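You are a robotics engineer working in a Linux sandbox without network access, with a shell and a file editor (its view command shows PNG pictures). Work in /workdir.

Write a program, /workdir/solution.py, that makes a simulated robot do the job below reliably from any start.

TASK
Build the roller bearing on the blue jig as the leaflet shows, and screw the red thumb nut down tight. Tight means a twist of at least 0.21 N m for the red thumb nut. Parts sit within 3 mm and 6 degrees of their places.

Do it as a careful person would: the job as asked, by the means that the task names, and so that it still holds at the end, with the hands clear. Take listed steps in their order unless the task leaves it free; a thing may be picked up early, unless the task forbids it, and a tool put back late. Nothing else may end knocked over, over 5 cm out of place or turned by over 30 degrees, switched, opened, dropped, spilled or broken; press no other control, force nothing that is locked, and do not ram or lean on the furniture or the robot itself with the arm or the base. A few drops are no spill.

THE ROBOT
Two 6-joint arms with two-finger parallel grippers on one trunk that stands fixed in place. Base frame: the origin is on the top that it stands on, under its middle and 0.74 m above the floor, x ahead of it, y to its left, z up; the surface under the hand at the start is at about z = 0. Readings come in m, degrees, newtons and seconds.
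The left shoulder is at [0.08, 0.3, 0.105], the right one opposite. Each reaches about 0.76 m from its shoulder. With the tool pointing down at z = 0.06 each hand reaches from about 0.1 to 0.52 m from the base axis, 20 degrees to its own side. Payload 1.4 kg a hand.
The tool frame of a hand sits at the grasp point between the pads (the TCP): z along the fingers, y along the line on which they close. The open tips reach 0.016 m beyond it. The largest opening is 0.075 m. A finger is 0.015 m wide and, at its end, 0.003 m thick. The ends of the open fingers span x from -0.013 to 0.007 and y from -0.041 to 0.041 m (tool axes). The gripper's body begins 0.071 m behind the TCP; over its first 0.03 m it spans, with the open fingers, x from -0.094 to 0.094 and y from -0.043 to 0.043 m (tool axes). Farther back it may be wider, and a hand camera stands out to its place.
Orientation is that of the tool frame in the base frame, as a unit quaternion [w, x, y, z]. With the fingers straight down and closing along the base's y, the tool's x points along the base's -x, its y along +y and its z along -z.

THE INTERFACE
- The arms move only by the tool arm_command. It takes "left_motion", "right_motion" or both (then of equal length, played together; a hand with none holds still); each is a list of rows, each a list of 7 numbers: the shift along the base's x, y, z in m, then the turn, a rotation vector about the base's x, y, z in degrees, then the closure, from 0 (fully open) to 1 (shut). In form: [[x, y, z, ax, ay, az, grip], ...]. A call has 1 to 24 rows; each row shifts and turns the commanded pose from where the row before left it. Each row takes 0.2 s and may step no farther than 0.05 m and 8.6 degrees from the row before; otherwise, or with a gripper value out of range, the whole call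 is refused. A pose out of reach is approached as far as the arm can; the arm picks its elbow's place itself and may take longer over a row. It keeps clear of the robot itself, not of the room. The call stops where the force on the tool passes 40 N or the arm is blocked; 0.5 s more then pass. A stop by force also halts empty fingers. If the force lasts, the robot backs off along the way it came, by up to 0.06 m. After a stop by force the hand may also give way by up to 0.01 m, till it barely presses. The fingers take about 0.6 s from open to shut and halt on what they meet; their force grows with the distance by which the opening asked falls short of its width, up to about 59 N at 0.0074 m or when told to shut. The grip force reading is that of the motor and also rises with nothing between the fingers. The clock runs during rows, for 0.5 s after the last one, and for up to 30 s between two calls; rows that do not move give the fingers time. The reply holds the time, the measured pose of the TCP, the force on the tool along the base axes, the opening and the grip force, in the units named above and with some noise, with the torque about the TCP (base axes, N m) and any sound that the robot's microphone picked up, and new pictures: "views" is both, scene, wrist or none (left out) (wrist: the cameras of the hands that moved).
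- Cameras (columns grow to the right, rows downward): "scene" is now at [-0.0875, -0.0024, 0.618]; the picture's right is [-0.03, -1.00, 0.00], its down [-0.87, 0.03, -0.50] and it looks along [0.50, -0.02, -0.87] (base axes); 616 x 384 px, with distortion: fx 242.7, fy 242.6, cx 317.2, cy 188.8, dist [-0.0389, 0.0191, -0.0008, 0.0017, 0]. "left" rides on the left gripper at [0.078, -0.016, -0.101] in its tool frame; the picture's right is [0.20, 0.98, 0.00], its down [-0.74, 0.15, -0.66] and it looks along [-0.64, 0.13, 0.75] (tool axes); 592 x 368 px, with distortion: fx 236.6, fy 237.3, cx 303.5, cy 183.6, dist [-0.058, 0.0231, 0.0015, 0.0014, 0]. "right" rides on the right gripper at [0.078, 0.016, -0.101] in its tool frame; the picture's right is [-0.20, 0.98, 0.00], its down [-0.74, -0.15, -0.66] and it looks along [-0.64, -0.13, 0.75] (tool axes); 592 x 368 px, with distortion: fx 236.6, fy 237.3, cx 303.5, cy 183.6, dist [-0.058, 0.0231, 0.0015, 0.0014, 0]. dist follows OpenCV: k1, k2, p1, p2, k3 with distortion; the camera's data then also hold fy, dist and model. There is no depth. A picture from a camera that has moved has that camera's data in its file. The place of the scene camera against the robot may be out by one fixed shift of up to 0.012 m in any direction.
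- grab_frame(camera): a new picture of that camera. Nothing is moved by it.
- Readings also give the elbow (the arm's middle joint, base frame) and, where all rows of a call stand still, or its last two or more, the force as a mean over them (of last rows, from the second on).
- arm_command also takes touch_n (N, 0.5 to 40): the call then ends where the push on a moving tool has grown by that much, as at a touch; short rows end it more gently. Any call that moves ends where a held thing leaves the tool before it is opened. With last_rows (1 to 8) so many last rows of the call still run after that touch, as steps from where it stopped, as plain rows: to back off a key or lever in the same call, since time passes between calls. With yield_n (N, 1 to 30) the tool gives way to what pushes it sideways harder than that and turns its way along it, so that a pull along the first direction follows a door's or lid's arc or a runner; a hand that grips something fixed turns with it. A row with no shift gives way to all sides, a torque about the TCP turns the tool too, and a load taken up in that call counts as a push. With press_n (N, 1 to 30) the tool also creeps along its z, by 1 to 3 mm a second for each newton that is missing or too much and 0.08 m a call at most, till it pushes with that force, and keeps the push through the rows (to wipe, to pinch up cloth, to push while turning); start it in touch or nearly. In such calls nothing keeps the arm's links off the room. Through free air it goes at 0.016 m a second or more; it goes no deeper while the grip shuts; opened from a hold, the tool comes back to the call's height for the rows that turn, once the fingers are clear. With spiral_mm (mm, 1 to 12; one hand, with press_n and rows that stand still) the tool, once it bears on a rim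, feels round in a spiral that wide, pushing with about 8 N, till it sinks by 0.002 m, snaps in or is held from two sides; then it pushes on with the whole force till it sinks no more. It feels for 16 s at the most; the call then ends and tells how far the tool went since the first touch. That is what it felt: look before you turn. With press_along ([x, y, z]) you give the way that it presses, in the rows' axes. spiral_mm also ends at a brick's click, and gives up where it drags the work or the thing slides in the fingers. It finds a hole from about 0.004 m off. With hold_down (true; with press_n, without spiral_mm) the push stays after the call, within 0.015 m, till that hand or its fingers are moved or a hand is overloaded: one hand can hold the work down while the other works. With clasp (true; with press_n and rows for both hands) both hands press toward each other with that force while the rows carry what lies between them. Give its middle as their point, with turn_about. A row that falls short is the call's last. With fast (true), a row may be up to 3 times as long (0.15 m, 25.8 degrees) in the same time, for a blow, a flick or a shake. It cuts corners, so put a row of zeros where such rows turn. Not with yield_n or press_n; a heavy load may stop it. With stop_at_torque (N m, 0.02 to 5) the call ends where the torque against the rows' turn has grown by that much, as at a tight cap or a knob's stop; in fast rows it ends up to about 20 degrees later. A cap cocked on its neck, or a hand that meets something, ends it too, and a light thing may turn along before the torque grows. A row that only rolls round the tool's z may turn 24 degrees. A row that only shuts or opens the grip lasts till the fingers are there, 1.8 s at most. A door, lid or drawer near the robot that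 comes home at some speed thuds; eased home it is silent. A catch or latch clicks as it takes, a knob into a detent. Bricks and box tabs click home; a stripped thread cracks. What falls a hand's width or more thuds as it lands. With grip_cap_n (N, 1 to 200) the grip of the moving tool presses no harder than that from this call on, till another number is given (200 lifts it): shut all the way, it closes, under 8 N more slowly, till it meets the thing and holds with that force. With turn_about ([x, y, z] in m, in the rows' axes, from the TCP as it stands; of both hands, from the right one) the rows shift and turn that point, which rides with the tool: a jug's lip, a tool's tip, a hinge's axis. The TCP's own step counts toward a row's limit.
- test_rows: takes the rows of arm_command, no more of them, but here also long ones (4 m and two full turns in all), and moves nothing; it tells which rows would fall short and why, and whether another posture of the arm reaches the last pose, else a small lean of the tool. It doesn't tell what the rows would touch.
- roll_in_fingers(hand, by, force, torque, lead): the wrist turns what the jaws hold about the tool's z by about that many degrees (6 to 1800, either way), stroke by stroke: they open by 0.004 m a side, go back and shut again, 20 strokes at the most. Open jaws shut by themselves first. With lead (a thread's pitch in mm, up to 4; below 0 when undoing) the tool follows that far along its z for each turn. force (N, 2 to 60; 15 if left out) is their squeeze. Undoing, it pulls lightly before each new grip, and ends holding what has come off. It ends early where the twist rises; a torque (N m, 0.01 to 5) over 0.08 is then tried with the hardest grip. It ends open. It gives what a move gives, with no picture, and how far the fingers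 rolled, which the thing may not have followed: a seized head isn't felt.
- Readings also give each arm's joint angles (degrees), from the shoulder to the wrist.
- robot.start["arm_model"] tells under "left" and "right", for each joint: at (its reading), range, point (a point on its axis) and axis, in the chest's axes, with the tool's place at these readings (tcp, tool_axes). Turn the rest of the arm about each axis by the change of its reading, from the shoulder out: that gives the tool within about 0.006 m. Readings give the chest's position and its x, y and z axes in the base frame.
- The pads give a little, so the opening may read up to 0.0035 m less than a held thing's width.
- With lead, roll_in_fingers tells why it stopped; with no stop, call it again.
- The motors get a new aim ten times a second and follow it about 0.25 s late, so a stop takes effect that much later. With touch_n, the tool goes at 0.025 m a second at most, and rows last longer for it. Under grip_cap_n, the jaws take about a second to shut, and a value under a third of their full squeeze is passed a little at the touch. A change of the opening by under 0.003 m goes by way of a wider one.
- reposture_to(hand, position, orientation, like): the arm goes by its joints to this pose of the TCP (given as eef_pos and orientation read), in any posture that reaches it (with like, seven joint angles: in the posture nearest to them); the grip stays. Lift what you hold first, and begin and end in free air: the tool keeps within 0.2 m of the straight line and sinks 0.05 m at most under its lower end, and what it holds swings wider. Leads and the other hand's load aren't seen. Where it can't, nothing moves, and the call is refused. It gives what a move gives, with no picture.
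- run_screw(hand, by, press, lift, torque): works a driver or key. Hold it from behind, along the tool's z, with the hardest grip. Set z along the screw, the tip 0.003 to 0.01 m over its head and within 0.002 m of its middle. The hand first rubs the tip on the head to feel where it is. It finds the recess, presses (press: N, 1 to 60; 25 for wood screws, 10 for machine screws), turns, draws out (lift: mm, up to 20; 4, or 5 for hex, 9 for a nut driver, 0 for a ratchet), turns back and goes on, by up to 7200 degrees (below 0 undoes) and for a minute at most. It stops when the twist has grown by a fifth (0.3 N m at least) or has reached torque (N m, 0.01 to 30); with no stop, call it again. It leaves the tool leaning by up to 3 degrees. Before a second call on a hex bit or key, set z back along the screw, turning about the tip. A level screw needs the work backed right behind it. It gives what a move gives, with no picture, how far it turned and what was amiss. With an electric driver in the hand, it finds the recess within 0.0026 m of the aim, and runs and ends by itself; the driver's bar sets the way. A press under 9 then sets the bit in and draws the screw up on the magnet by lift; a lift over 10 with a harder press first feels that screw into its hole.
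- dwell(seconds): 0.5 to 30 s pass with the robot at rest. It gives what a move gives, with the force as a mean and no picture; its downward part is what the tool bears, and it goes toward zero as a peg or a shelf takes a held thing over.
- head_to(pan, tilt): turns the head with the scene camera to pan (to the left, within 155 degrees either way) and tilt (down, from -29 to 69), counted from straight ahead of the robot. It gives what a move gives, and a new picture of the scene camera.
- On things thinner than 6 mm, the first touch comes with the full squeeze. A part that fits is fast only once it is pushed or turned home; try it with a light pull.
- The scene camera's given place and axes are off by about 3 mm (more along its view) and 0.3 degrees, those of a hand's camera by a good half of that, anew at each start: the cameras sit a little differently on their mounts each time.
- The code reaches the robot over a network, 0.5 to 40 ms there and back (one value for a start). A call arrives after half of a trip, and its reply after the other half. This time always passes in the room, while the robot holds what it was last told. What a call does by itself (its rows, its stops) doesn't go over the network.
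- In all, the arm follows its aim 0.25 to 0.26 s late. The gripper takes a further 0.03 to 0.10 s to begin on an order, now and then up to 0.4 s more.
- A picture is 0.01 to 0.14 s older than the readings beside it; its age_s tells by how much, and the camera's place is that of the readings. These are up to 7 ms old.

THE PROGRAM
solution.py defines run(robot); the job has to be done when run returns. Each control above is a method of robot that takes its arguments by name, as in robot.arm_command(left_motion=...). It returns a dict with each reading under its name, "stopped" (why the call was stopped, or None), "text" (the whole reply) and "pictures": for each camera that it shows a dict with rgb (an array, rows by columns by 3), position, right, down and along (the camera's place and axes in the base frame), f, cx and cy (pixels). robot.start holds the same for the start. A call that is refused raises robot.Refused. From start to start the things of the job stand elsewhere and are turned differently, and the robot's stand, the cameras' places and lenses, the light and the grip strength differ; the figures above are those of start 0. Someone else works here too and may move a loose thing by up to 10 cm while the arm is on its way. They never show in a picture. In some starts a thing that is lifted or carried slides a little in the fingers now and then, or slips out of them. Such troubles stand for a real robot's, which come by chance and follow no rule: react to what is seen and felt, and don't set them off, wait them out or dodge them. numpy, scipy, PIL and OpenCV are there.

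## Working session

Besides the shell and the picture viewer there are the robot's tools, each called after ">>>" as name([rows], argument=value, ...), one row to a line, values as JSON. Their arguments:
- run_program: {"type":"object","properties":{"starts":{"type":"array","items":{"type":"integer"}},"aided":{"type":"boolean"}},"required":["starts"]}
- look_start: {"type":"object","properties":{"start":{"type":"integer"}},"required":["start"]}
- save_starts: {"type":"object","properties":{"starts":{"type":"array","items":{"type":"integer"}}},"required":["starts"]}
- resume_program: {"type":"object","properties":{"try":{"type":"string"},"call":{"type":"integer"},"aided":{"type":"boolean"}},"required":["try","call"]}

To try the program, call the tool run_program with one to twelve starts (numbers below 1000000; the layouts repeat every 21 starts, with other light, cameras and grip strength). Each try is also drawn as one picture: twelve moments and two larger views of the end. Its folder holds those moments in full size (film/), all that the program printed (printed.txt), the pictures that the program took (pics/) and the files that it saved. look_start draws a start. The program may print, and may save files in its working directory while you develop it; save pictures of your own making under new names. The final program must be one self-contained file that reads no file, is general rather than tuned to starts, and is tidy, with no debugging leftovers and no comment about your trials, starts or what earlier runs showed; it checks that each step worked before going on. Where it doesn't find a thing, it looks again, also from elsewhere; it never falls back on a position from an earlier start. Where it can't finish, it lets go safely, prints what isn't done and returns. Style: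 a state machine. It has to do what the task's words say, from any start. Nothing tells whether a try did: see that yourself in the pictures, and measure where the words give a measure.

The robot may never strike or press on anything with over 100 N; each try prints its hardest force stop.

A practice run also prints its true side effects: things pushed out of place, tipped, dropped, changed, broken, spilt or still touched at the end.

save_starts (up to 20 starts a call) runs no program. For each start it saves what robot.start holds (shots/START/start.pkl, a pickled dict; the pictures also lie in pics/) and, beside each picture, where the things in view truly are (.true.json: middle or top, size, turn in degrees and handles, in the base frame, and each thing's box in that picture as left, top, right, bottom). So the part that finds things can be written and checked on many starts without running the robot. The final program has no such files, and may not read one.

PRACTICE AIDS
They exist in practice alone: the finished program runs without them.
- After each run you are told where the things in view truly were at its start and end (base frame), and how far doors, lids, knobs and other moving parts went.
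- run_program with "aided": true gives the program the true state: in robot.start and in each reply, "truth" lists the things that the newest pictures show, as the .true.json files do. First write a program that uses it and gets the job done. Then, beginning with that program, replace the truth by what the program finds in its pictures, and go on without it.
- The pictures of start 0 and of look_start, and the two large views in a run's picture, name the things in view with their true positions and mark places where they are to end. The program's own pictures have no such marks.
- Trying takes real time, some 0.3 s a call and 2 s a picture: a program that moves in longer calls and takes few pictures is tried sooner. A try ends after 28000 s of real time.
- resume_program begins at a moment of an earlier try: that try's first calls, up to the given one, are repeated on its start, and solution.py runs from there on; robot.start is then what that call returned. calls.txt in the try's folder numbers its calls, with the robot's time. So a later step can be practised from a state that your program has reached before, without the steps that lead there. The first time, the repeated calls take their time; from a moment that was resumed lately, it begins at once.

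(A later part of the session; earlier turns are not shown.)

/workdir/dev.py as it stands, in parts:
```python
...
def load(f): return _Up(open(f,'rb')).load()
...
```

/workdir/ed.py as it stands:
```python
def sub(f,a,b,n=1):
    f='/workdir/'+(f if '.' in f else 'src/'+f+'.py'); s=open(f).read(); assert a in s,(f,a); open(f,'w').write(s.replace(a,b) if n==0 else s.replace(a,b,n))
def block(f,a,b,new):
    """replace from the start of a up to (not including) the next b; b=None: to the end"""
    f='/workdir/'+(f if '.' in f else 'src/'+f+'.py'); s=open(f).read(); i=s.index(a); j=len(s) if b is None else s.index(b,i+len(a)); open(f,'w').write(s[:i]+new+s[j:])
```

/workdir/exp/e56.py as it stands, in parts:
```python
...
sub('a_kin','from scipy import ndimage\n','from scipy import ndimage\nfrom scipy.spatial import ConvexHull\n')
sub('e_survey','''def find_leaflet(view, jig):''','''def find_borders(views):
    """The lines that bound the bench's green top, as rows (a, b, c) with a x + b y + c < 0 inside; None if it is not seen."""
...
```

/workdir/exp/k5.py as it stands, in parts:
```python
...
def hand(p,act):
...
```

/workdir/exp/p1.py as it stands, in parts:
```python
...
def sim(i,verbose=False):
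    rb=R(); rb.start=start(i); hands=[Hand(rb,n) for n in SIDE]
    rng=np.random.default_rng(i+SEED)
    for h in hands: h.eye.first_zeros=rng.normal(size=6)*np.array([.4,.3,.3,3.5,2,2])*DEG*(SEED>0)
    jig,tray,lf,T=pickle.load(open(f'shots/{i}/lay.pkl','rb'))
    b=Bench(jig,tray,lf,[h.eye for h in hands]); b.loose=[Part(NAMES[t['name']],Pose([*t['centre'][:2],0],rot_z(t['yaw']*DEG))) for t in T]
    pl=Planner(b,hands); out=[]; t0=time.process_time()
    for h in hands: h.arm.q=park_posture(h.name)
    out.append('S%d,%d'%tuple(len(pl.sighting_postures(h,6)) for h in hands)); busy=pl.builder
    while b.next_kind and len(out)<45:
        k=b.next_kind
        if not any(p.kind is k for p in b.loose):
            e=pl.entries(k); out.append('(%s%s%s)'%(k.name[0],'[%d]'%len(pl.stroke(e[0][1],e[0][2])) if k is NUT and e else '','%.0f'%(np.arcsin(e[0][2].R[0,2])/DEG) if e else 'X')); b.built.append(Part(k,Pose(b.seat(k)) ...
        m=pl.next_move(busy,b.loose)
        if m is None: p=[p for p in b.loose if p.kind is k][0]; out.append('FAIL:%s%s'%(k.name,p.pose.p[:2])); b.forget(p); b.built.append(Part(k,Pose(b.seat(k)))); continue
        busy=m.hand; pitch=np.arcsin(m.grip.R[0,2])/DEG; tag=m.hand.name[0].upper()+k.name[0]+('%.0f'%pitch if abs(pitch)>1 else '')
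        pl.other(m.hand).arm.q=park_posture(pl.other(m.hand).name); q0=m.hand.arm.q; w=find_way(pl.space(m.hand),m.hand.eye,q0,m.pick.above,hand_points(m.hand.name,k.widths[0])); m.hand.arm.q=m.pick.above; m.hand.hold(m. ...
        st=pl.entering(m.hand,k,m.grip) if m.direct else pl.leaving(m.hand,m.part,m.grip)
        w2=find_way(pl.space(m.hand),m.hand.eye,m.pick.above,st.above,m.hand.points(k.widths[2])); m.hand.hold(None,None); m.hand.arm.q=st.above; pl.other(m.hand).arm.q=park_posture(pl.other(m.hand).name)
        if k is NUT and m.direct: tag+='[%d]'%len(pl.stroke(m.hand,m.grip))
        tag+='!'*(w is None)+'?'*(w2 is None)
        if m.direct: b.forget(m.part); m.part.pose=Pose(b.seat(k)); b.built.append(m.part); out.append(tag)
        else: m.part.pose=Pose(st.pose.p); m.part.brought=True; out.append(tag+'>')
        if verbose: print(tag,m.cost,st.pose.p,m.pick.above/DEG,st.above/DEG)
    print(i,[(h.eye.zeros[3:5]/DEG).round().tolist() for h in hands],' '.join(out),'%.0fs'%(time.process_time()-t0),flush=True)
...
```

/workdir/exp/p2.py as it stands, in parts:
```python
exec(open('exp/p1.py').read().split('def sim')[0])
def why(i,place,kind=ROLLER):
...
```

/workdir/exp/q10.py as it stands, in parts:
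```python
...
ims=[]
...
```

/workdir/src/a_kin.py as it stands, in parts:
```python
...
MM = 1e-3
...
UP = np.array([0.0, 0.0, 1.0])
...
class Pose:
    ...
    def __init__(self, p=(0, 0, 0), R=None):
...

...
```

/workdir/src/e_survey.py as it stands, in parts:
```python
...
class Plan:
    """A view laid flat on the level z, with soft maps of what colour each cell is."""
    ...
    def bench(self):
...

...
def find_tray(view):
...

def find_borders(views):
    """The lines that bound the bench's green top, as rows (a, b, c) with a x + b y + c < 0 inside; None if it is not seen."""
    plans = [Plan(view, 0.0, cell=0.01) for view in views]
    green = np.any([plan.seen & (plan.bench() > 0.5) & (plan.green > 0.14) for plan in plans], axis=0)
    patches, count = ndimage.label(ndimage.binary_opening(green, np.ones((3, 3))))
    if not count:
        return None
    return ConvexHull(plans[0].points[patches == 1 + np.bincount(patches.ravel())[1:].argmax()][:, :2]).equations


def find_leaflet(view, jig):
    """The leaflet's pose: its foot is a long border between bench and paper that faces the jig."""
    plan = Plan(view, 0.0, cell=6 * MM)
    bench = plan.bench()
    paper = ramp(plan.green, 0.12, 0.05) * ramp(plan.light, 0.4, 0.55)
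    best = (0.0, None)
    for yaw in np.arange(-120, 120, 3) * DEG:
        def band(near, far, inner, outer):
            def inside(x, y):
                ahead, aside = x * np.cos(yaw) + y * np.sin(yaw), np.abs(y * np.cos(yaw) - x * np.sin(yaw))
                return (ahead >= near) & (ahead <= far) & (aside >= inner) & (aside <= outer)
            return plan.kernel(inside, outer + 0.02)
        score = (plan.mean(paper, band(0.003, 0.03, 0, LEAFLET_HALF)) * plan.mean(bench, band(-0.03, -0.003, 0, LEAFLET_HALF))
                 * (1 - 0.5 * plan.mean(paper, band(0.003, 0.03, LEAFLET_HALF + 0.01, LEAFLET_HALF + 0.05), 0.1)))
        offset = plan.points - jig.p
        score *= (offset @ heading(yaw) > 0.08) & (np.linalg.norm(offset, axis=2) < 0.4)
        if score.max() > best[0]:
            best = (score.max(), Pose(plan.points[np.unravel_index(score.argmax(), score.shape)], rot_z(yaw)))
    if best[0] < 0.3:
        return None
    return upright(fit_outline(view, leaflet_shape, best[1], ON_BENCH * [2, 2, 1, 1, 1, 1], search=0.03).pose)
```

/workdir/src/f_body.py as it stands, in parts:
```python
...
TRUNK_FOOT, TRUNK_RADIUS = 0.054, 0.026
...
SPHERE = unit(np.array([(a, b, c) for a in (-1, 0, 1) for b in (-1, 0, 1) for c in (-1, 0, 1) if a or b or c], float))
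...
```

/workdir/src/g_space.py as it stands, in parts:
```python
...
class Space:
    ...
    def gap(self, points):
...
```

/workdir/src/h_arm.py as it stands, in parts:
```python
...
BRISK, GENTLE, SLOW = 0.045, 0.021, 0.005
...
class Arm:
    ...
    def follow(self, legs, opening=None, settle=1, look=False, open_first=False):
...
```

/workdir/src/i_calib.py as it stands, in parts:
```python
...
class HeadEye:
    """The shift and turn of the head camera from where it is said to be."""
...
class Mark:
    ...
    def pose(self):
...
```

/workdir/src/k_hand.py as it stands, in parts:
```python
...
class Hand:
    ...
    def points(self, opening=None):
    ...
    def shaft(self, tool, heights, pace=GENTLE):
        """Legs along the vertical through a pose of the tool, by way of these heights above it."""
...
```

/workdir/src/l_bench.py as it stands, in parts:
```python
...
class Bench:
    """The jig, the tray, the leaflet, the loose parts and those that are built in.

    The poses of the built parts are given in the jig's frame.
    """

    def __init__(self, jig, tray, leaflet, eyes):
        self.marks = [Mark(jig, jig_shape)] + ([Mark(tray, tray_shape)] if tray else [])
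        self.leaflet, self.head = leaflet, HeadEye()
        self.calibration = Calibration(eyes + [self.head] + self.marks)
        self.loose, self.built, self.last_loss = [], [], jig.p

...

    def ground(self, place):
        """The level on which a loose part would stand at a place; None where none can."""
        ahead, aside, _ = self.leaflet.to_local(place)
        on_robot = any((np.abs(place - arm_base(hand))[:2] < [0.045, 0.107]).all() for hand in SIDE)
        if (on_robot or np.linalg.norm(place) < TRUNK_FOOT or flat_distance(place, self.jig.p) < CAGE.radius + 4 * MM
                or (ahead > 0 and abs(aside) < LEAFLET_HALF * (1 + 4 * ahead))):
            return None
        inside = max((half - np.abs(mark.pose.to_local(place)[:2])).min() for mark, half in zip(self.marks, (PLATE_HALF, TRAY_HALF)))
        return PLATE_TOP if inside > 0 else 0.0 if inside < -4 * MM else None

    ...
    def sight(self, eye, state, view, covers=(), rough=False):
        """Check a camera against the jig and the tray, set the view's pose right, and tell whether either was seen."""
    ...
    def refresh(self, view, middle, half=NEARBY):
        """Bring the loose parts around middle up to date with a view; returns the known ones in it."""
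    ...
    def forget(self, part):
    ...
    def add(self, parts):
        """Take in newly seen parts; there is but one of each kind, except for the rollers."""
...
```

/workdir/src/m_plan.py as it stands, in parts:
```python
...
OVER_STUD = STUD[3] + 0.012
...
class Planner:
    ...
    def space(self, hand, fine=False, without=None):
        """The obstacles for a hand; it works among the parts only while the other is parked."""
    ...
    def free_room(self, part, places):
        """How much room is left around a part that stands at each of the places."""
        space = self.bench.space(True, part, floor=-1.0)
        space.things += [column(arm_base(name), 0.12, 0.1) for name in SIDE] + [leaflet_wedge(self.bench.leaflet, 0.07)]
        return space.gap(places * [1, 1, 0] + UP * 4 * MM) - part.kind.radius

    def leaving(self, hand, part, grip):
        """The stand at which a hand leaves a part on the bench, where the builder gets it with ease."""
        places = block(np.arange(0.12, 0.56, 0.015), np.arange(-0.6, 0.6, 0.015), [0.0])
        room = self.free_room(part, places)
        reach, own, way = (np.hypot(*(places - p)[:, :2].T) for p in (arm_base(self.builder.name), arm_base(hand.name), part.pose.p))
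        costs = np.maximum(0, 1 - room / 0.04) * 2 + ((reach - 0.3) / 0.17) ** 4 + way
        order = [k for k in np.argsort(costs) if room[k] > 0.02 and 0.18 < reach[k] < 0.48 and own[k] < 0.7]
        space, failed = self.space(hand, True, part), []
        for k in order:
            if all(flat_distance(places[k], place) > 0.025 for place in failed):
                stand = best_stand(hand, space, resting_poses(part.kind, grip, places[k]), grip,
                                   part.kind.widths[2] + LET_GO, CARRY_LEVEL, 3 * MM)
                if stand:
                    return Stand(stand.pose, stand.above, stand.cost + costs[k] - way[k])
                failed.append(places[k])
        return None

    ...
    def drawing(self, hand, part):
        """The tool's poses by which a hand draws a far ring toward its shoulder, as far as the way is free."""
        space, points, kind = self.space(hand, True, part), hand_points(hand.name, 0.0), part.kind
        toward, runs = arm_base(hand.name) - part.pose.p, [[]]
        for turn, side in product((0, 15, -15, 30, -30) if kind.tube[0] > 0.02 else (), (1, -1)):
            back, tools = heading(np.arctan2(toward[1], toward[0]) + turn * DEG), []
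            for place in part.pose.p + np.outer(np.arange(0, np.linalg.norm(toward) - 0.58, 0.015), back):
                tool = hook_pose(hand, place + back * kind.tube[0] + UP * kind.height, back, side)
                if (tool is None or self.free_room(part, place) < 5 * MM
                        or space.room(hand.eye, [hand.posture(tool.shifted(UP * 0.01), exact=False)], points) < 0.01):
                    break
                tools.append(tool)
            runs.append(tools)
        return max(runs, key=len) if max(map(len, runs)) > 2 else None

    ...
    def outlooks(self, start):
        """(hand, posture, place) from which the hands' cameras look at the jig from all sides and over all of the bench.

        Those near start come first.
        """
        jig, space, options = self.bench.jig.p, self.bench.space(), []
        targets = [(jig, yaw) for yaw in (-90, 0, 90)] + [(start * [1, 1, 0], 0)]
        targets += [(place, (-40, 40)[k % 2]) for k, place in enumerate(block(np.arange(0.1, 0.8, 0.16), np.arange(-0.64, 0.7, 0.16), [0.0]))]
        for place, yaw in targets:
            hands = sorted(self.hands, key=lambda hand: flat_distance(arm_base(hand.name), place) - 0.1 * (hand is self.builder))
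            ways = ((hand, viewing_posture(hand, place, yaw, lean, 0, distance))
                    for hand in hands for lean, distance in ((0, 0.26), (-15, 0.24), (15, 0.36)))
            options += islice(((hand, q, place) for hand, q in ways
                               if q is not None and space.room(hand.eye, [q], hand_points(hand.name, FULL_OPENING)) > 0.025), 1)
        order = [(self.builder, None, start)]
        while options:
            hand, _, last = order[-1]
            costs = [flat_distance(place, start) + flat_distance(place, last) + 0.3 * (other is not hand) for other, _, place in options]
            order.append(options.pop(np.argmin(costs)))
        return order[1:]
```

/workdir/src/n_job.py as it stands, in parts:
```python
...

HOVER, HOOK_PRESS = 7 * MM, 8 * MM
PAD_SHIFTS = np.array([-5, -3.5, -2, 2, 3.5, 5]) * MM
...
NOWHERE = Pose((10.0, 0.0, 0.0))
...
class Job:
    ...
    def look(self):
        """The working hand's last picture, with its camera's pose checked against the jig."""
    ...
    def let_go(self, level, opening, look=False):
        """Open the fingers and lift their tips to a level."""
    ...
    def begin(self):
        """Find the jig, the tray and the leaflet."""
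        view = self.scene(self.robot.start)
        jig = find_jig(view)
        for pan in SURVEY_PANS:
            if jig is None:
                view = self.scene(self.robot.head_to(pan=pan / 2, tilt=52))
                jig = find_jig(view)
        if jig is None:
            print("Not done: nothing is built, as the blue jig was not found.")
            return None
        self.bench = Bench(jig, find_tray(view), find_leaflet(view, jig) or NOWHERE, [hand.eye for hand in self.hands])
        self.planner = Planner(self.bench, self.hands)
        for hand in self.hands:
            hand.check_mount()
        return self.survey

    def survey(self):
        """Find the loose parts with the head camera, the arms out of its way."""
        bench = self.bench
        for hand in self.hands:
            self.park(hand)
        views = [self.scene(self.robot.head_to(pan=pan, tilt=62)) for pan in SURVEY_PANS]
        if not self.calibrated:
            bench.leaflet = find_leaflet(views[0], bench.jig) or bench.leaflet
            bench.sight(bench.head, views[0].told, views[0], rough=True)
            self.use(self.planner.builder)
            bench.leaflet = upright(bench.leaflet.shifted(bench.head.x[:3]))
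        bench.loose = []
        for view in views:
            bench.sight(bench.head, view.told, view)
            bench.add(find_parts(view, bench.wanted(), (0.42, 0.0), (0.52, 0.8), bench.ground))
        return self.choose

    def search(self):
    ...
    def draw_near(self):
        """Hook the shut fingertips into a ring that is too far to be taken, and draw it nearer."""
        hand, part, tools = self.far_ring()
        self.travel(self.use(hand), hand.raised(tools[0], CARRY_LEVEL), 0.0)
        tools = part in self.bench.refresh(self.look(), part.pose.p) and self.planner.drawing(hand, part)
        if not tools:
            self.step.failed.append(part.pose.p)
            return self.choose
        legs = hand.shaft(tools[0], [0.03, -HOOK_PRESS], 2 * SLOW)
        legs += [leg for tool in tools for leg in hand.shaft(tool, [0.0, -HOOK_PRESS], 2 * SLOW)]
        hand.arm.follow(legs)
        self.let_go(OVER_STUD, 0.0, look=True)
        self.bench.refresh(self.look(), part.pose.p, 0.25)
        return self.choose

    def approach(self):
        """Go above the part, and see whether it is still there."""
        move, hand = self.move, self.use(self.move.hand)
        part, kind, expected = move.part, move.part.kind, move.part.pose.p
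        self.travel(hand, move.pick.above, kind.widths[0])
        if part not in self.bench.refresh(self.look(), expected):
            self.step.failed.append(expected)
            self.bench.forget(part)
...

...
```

View /workdir/v/a.png

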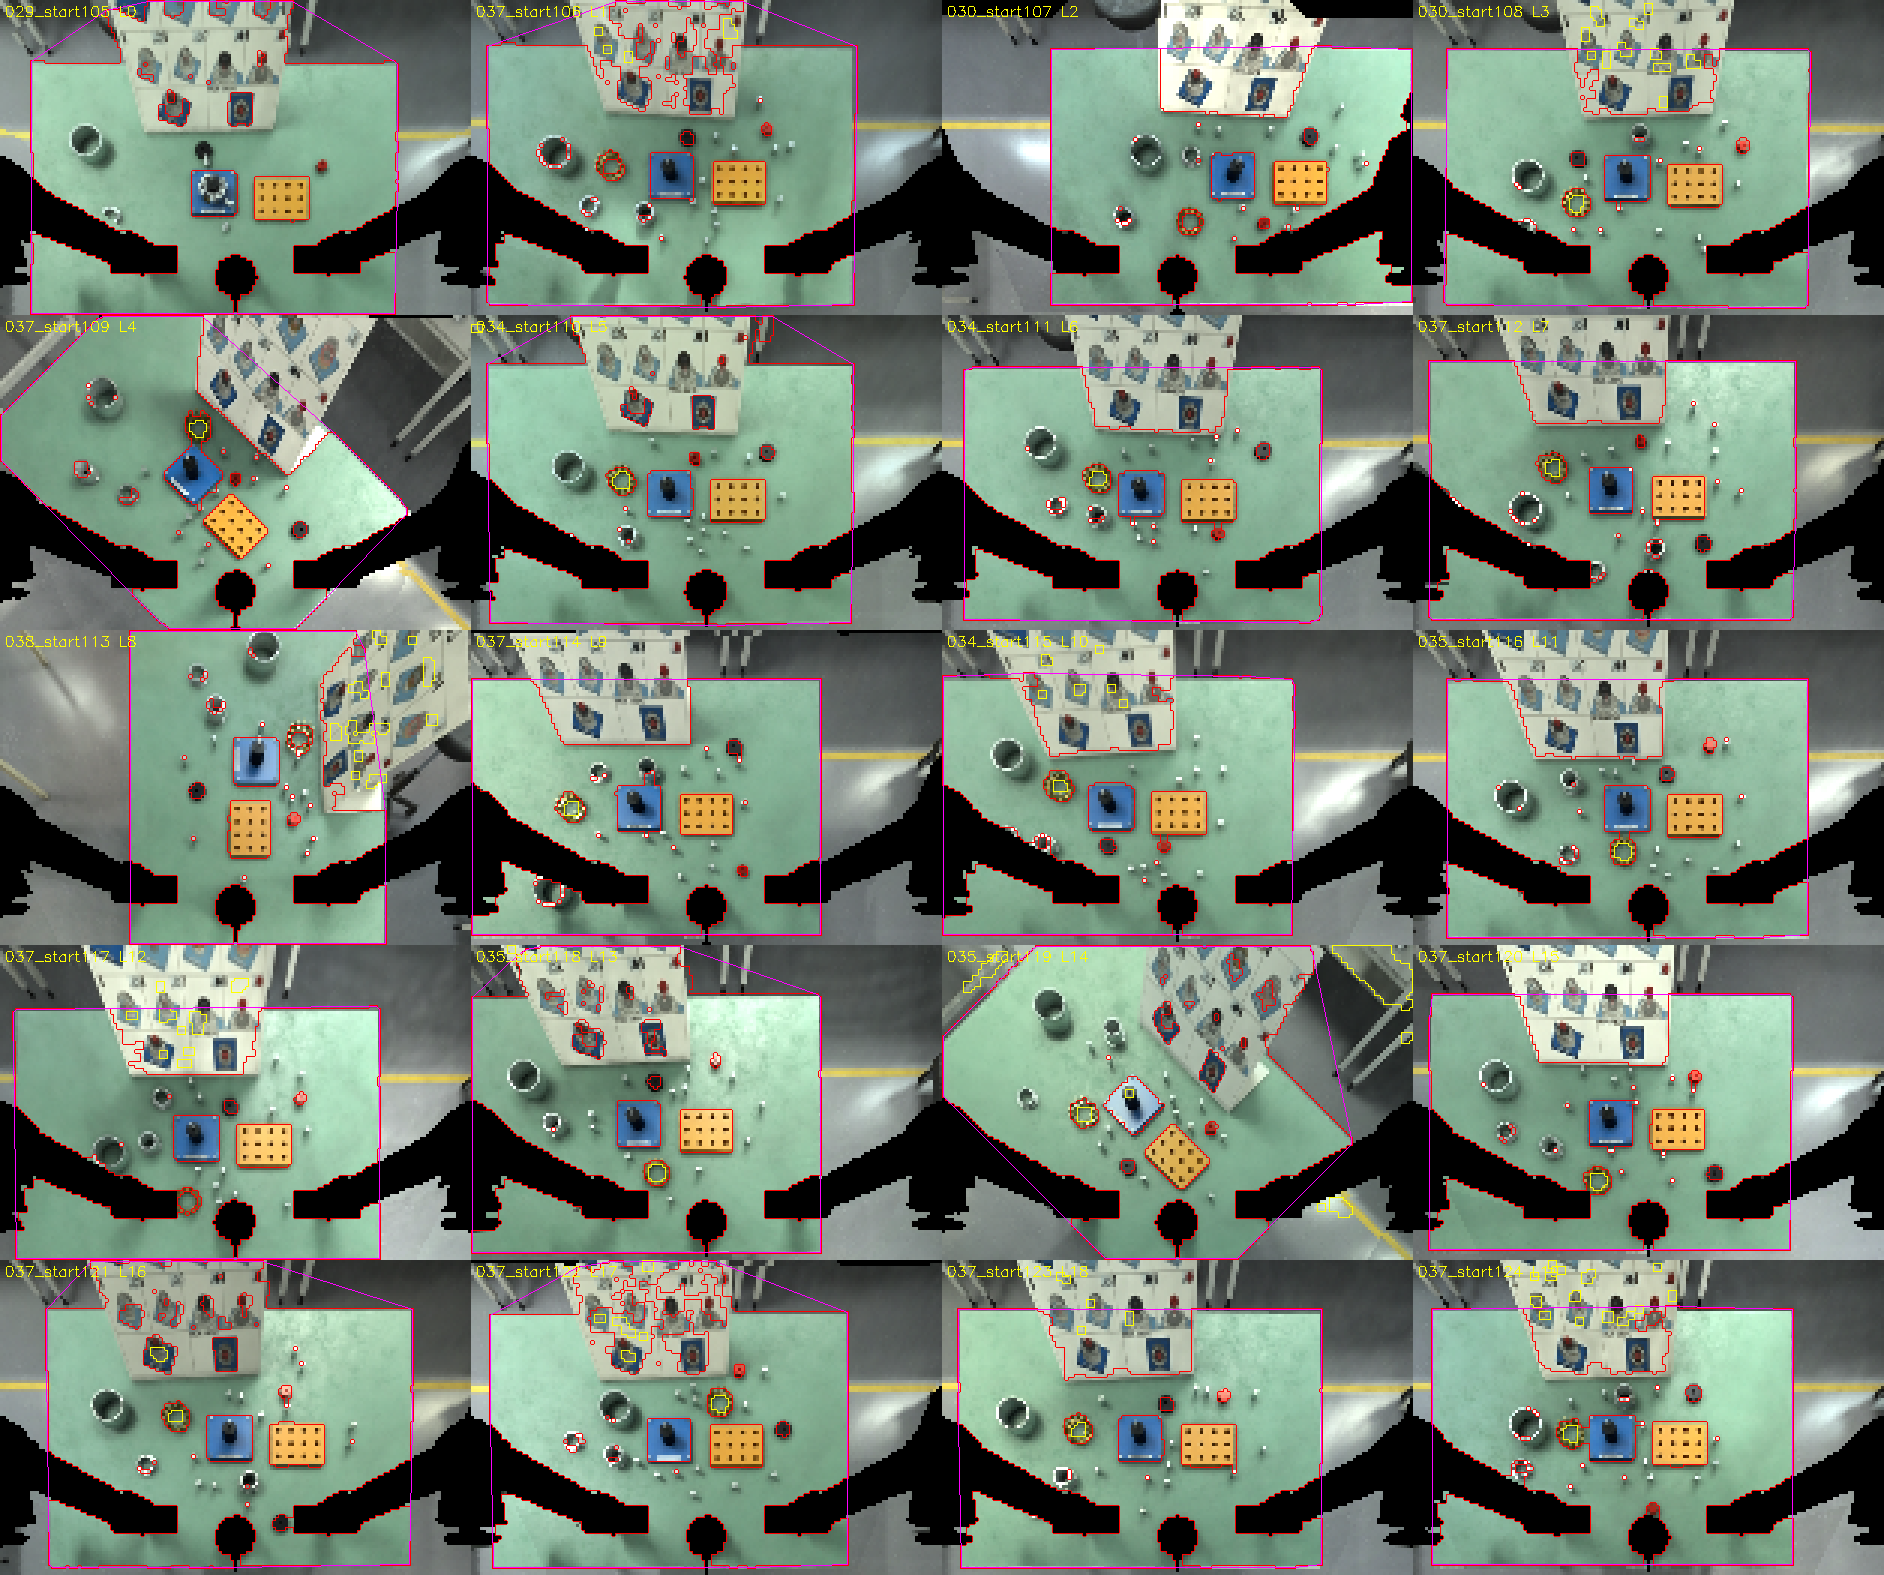

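```bash
cd /workdir && cat > exp/e57.py <<'E'
from ed import *
block('e_survey','def find_borders','def find_leaflet','''def find_borders(views):
    """The lines that bound the bench's green top, as rows (a, b, c) with a x + b y + c < 0 inside."""
    plans = [Plan(view, 0.0, cell=0.01) for view in views]
    green = np.any([plan.seen & (plan.bench() > 0.5) & (plan.green > 0.14) for plan in plans], axis=0)
    patches = ndimage.label(ndimage.binary_opening(green, np.ones((3, 3))))[0]
    top = plans[0].points[patches == 1 + np.bincount(patches.ravel(), minlength=2)[1:].argmax()]
    return ConvexHull(np.vstack([top, SPHERE * TRUNK_FOOT])[:, :2]).equations


''')
sub('l_bench','self.leaflet, self.head = leaflet, HeadEye()','self.leaflet, self.borders, self.head = leaflet, None, HeadEye()')
sub('l_bench','"""The jig, the tray, the leaflet, the loose','"""Its borders, the jig, the tray, the leaflet, the loose')
sub('l_bench','''    def ground(self, place):''','''    def inside(self, places):
        """How far the places lie within the bench's borders."""
        return -(places[..., :2] @ self.borders[:, :2].T + self.borders[:, 2]).max(-1)

    def ground(self, place):''')
sub('m_plan','''        return space.gap(places * [1, 1, 0] + UP * 4 * MM) - part.kind.radius''','''        return np.minimum(space.gap(places * [1, 1, 0] + UP * 4 * MM), self.bench.inside(places) - 0.03) - part.kind.radius''')
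sub('m_plan','''        targets += [(place, (-40, 40)[k % 2]) for k, place in enumerate(block(np.arange(0.1, 0.8, 0.16), np.arange(-0.64, 0.7, 0.16), [0.0]))]''',
'''        places = block(np.arange(0.1, 0.8, 0.16), np.arange(-0.64, 0.7, 0.16), [0.0])
        targets += [(place, (-40, 40)[k % 2]) for k, place in enumerate(places) if self.bench.inside(place) > -0.05]''')
sub('n_job','''        bench.loose = []
        for view in views:
            bench.sight(bench.head, view.told, view)
            bench.add(''','''        for view in views:
            bench.sight(bench.head, view.told, view)
        bench.loose, bench.borders = [], find_borders(views)
        for view in views:
            bench.add(''')
sub('n_job','HOVER, HOOK_PRESS = 7 * MM, 8 * MM','HOVER, HOOK_PRESS = 7 * MM, 15 * MM')
block('n_job','''        tools = part in self.bench.refresh(self.look(), part.pose.p) and''','''    def approach(self)''','''        tools = part in self.bench.refresh(self.look(), part.pose.p) and self.planner.drawing(hand, part)
        self.step.failed.append(part.pose.p)
        self.bench.forget(part)
        if tools:
            legs = hand.shaft(tools[0], [0.03, -HOOK_PRESS], 2 * SLOW)
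            legs += [leg for tool in tools for leg in hand.shaft(tool, [0.0, -HOOK_PRESS], 2 * SLOW)]
            hand.arm.follow(legs)
            self.let_go(OVER_STUD, 0.0, look=True)
            self.bench.refresh(self.look(), part.pose.p, 0.25)
        return self.choose

''')
E
python3 -c "exec(open('exp/e57.py').read())"
python3 exp/q10.py 029_start105 037_start106 030_start107 030_start108 037_start109 034_start110 034_start111 037_start112 038_start113 037_start114 034_start115 035_start116 037_start117 035_start118 035_start119 037_start120 037_start121 037_start122 037_start123 037_start124 037_start125 038_start8 037_start129 035_start112 035_start117; sed -n '/def survey/,/return self.choose/p' src/n_job.py; cat build.py
```

```text
    def survey(self):
        """Find the loose parts with the head camera, the arms out of its way."""
        bench = self.bench
        for hand in self.hands:
            self.park(hand)
        views = [self.scene(self.robot.head_to(pan=pan, tilt=62)) for pan in SURVEY_PANS]
        if not self.calibrated:
            bench.leaflet = find_leaflet(views[0], bench.jig) or bench.leaflet
            bench.sight(bench.head, views[0].told, views[0], rough=True)
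            self.use(self.planner.builder)
            bench.leaflet = upright(bench.leaflet.shifted(bench.head.x[:3]))
        for view in views:
            bench.sight(bench.head, view.told, view)
        bench.loose, bench.borders = [], find_borders(views)
        for view in views:
            bench.add(find_parts(view, bench.wanted(), (0.42, 0.0), (0.52, 0.8), bench.ground))
        return self.choose
"""python3 build.py [final] [resume=runs/x/jobN.pkl] [state=name] [stop=expr] [extra=file]"""
import sys,glob,re
o=dict(a.split('=',1) if '=' in a else (a,1) for a in sys.argv[1:])
s=''.join(open(f).read() for f in sorted(glob.glob('/workdir/src/*.py')))
if 'final' not in o:
    job=s[s.index("# ---- states"):]; states=[n for n in re.findall(r"    def (\w+)\(self\):",job) if re.search(r"self\.%s\b(?![(.])"%n,s[s.index("class Job"):]) or n=="begin"]; states=[n for n in states if n not in ('entry',)]
    if 'extra' in o: s+=open(o['extra']).read()
    s+=f"\nSTATES={states!r}\nSAVE=('choose','carry','line_up','insert','screw','recover','grasp','set_down','release')\nRESUME={('/workdir/'+o['resume']) if 'resume' in o else None!r}\nRESUME_STATE={o.get('state')!r}\nSTOP={'lambda job,name: '+o['stop'] if 'stop' in o else None}\n"+open('/workdir/exp/hook.py').read()
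    print(states)
compile(s,'solution.py','exec'); open('/workdir/solution.py','w').write(s); print(len(s.splitlines()),'lines')
```

View /workdir/v/a.png

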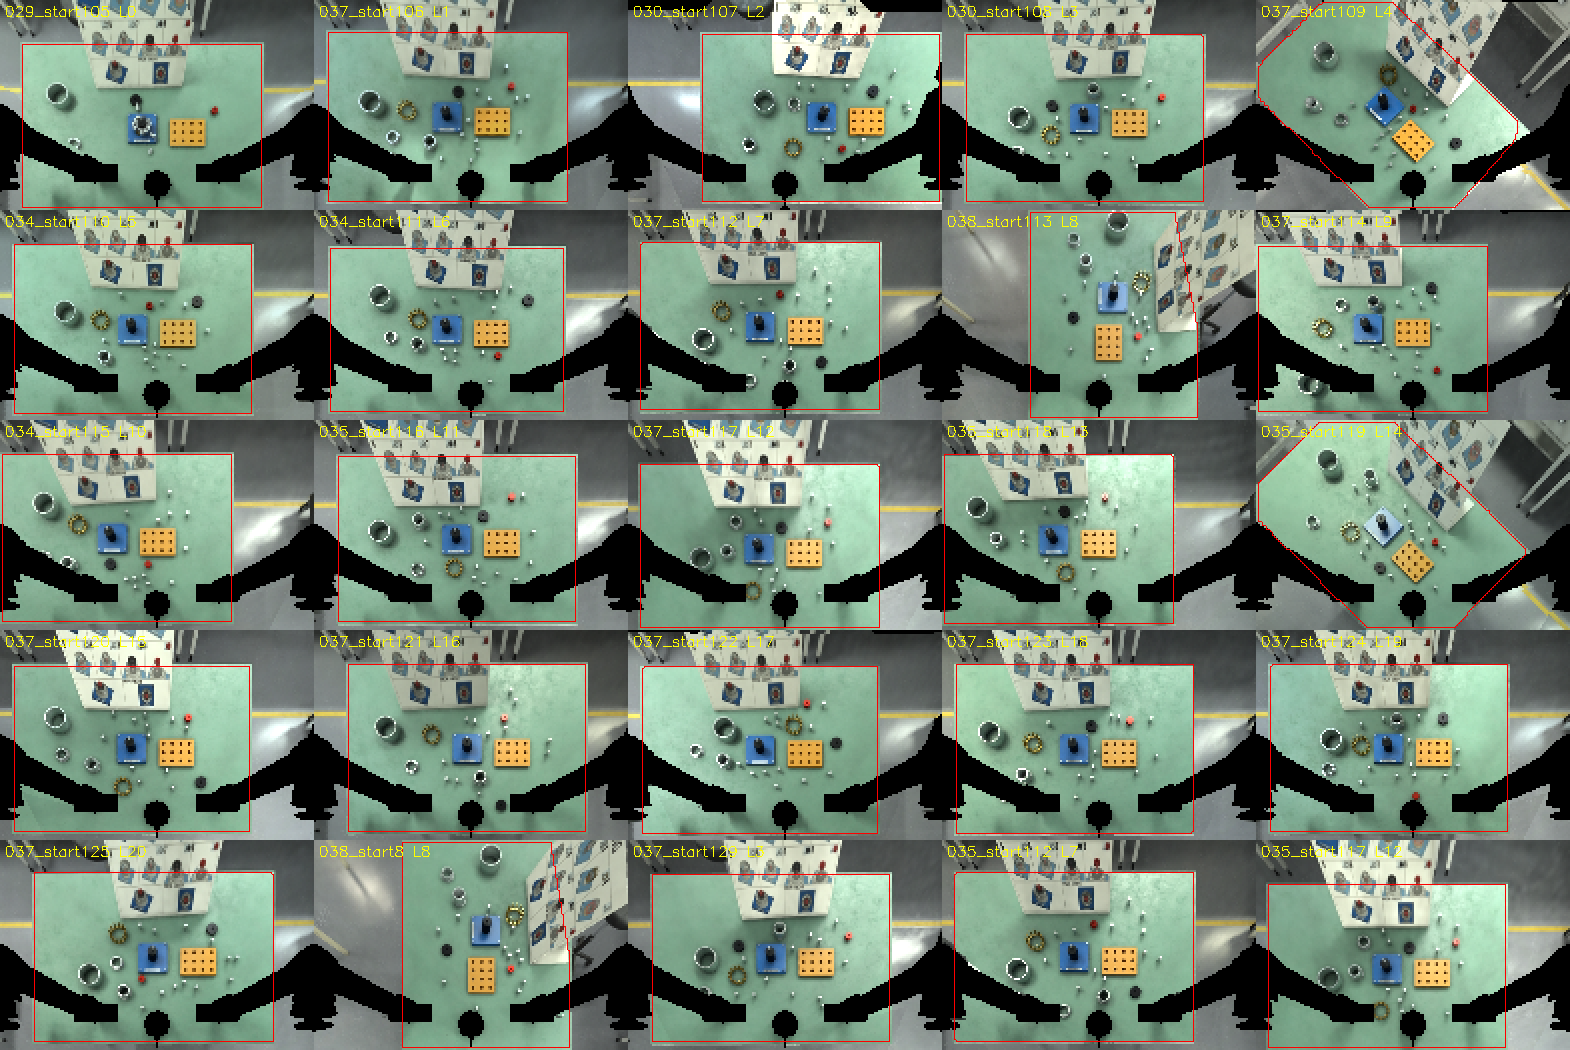

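```bash
cd /workdir && cat > exp/e58.py <<'E'
from ed import *
sub('l_bench','''    def __init__(self, jig, tray, leaflet, eyes):''','''    def __init__(self, borders, jig, tray, leaflet, eyes):''')
sub('l_bench','self.leaflet, self.borders, self.head = leaflet, None, HeadEye()','self.borders, self.leaflet, self.head = borders, leaflet, HeadEye()')
sub('n_job','''        self.bench = Bench(jig, find_tray(view), find_leaflet(view, jig) or NOWHERE, [hand.eye for hand in self.hands])''',
'''        self.bench = Bench(find_borders([view]), jig, find_tray(view), find_leaflet(view, jig) or NOWHERE,
                           [hand.eye for hand in self.hands])''')
sub('m_plan','''        return np.minimum(space.gap(places * [1, 1, 0] + UP * 4 * MM), self.bench.inside(places) - 0.03) - part.kind.radius''','''        return space.gap(places * [1, 1, 0] + UP * 4 * MM) - part.kind.radius''')
sub('m_plan','''        room = self.free_room(part, places)
''','''        room = np.minimum(self.free_room(part, places), self.bench.inside(places) - part.kind.radius - 0.03)
''')
sub('m_plan','''                if (tool is None or self.free_room(part, place) < 5 * MM
''','''                if (tool is None or self.free_room(part, place) < 5 * MM or self.bench.inside(place) < kind.radius
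''')
sub('exp/p1.py',"b=Bench(jig,","b=Bench(pickle.load(open(f'shots/{i}/borders.pkl','rb')),jig,")
E
python3 -c "exec(open('exp/e58.py').read())"; grep -l "Bench(" exp/*.py; cat exp/q7.py; (python3 exp/p1.py 8 4 14 &  SEED=100 python3 exp/p1.py 8 2 12; wait)
```

```text
exp/e58.py
exp/k9.py
exp/p1.py
exp/p2.py
exp/q11.py
import sys; sys.path.insert(0,'/workdir/exp')
from k9 import *
for seed in (0,100,200,300):
    pl=setup(8,seed)
    for kind,xy in ((OUTER,(0.802,-0.09)),(ANGLE,(0.748,0.12)),(INNER,(0.626,0.06))):
        p=Part(kind,Pose([*xy,0])); pl.bench.loose=[p]; t=time.process_time(); m=pl.relay(p,pl.hands)
        print(seed,kind.name,'relay',m and (m.hand.name,round(np.arcsin(m.grip.R[0,2])/DEG)),'%.0fs'%(time.process_time()-t))
        for h in pl.hands:
            t=time.process_time(); T=pl.drawing(h,p)
            if T: print('    ',h.name,np.round(h.eye.zeros[3:5]/DEG),len(T),[round(np.arccos(-x.R[2,2])/DEG) for x in T],np.round(h.posture(T[0])/DEG),np.round(h.posture(T[-1])/DEG),h.raised(T[0],CARRY_LEVEL) is not None,'%.0fs'%(time.process_time()-t))
8 [[0.0, 0.0], [0.0, 0.0]] S6,6 Li50> Ri Rc Rr22 Rr Rr-10 Rr Rr22 Rr Rr Rr Rr30 Lr22> Lr-22> Lr> Rr Rr Rr FAIL:outer ring[ 0.802 -0.09 ] FAIL:angle ring[0.748 0.12 ] (c0) (t[21]15) 21s
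4 [[0.0, 0.0], [0.0, 0.0]] S6,6 Li Lc-5 Lr Lr Lr Lr Lr Lr Lr Lr Lr Lr Rr> Rr> Lr Lr Lo30> Lo La (c0) (t[31]0) 16s
8 [[-4.0, 1.0], [9.0, -1.0]] S6,6 Li50> Ri Rc Rr Rr Rr Rr Rr15 Rr Rr Rr22> Rr Lr30> Lr-15> Lr> Lr40> Rr Rr Rr Rr FAIL:outer ring[ 0.802 -0.09 ] FAIL:angle ring[0.748 0.12 ] (c0) (t[31]5) 38s
14 [[0.0, 0.0], [0.0, 0.0]] S6,6 Li30> Li Lc Lr Lr Lr Lr Lr Lr Lr Lr Lr Lr Lr Lr-5 Lo40> Lo La (c0) (t[31]0) 16s
2 [[-4.0, -1.0], [7.0, 4.0]] S2,6 Li> Ri Rc Rr Rr Rr Rr Rr Rr Rr Rr Rr Rr Rr-5 Rr-22> Rr Ro Ra (c0) (t[31]0) 27s
12 [[1.0, -2.0], [8.0, 1.0]] S6,6 Li Lc Lr Lr Lr Lr Lr Lr Lr-10 Rr Rr-15> Rr> Rr> Lr Lr Lr Lr-22> Lr Lo La (c0) (t[31]0) 42s
```

```bash
cd /workdir && python3 build.py && cp -r src bak/src_h && cat sum.py
```

```text
['begin', 'survey', 'search', 'choose', 'draw_near', 'approach', 'grasp', 'set_down', 'carry', 'line_up', 'insert', 'screw', 'regrip', 'release', 'inspect', 'press', 'recover', 'finish', 'give_up']
2658 lines
"""python3 sum.py RUN... : one line per built part"""
import re,sys
for run in sys.argv[1:]:
    out=[];last=None
    for l in open(f'/workdir/runs/{run}/trace.txt'):
        m=re.match(r'\[\s*(\d+)\s+([\d.]+)\] (.*)',l)
        if not m: continue
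        n,t,s=m.groups(); w=s.split()
        if w[0]=='==':
            k=w[2] if len(w)>2 else ''
            if k!=last: out.append(f'\n{k:>2} [{n} {float(t):.0f}s]'); last=k
            c={'choose':'','approach':'a','grasp':'g','carry':'c','line_up':'','insert':'i','release':'r','inspect':'','screw':'s','regrip':''}.get(w[1],f' {w[1]}@{n} ')
            out.append(c)
        elif w[0]=='move' and w[1]!='None': out.append(' '+w[1][2].upper()+('f' if 'fallen' in s else '')+':')
        elif w[0]=='PRINT': out.append(f' !{s[6:].replace("Setback: the ","")[:45]}@{n} ')
        elif w[:2]==['fit','seated']: out.append('('+w[4]+')')
    print(run,''.join(out))
```

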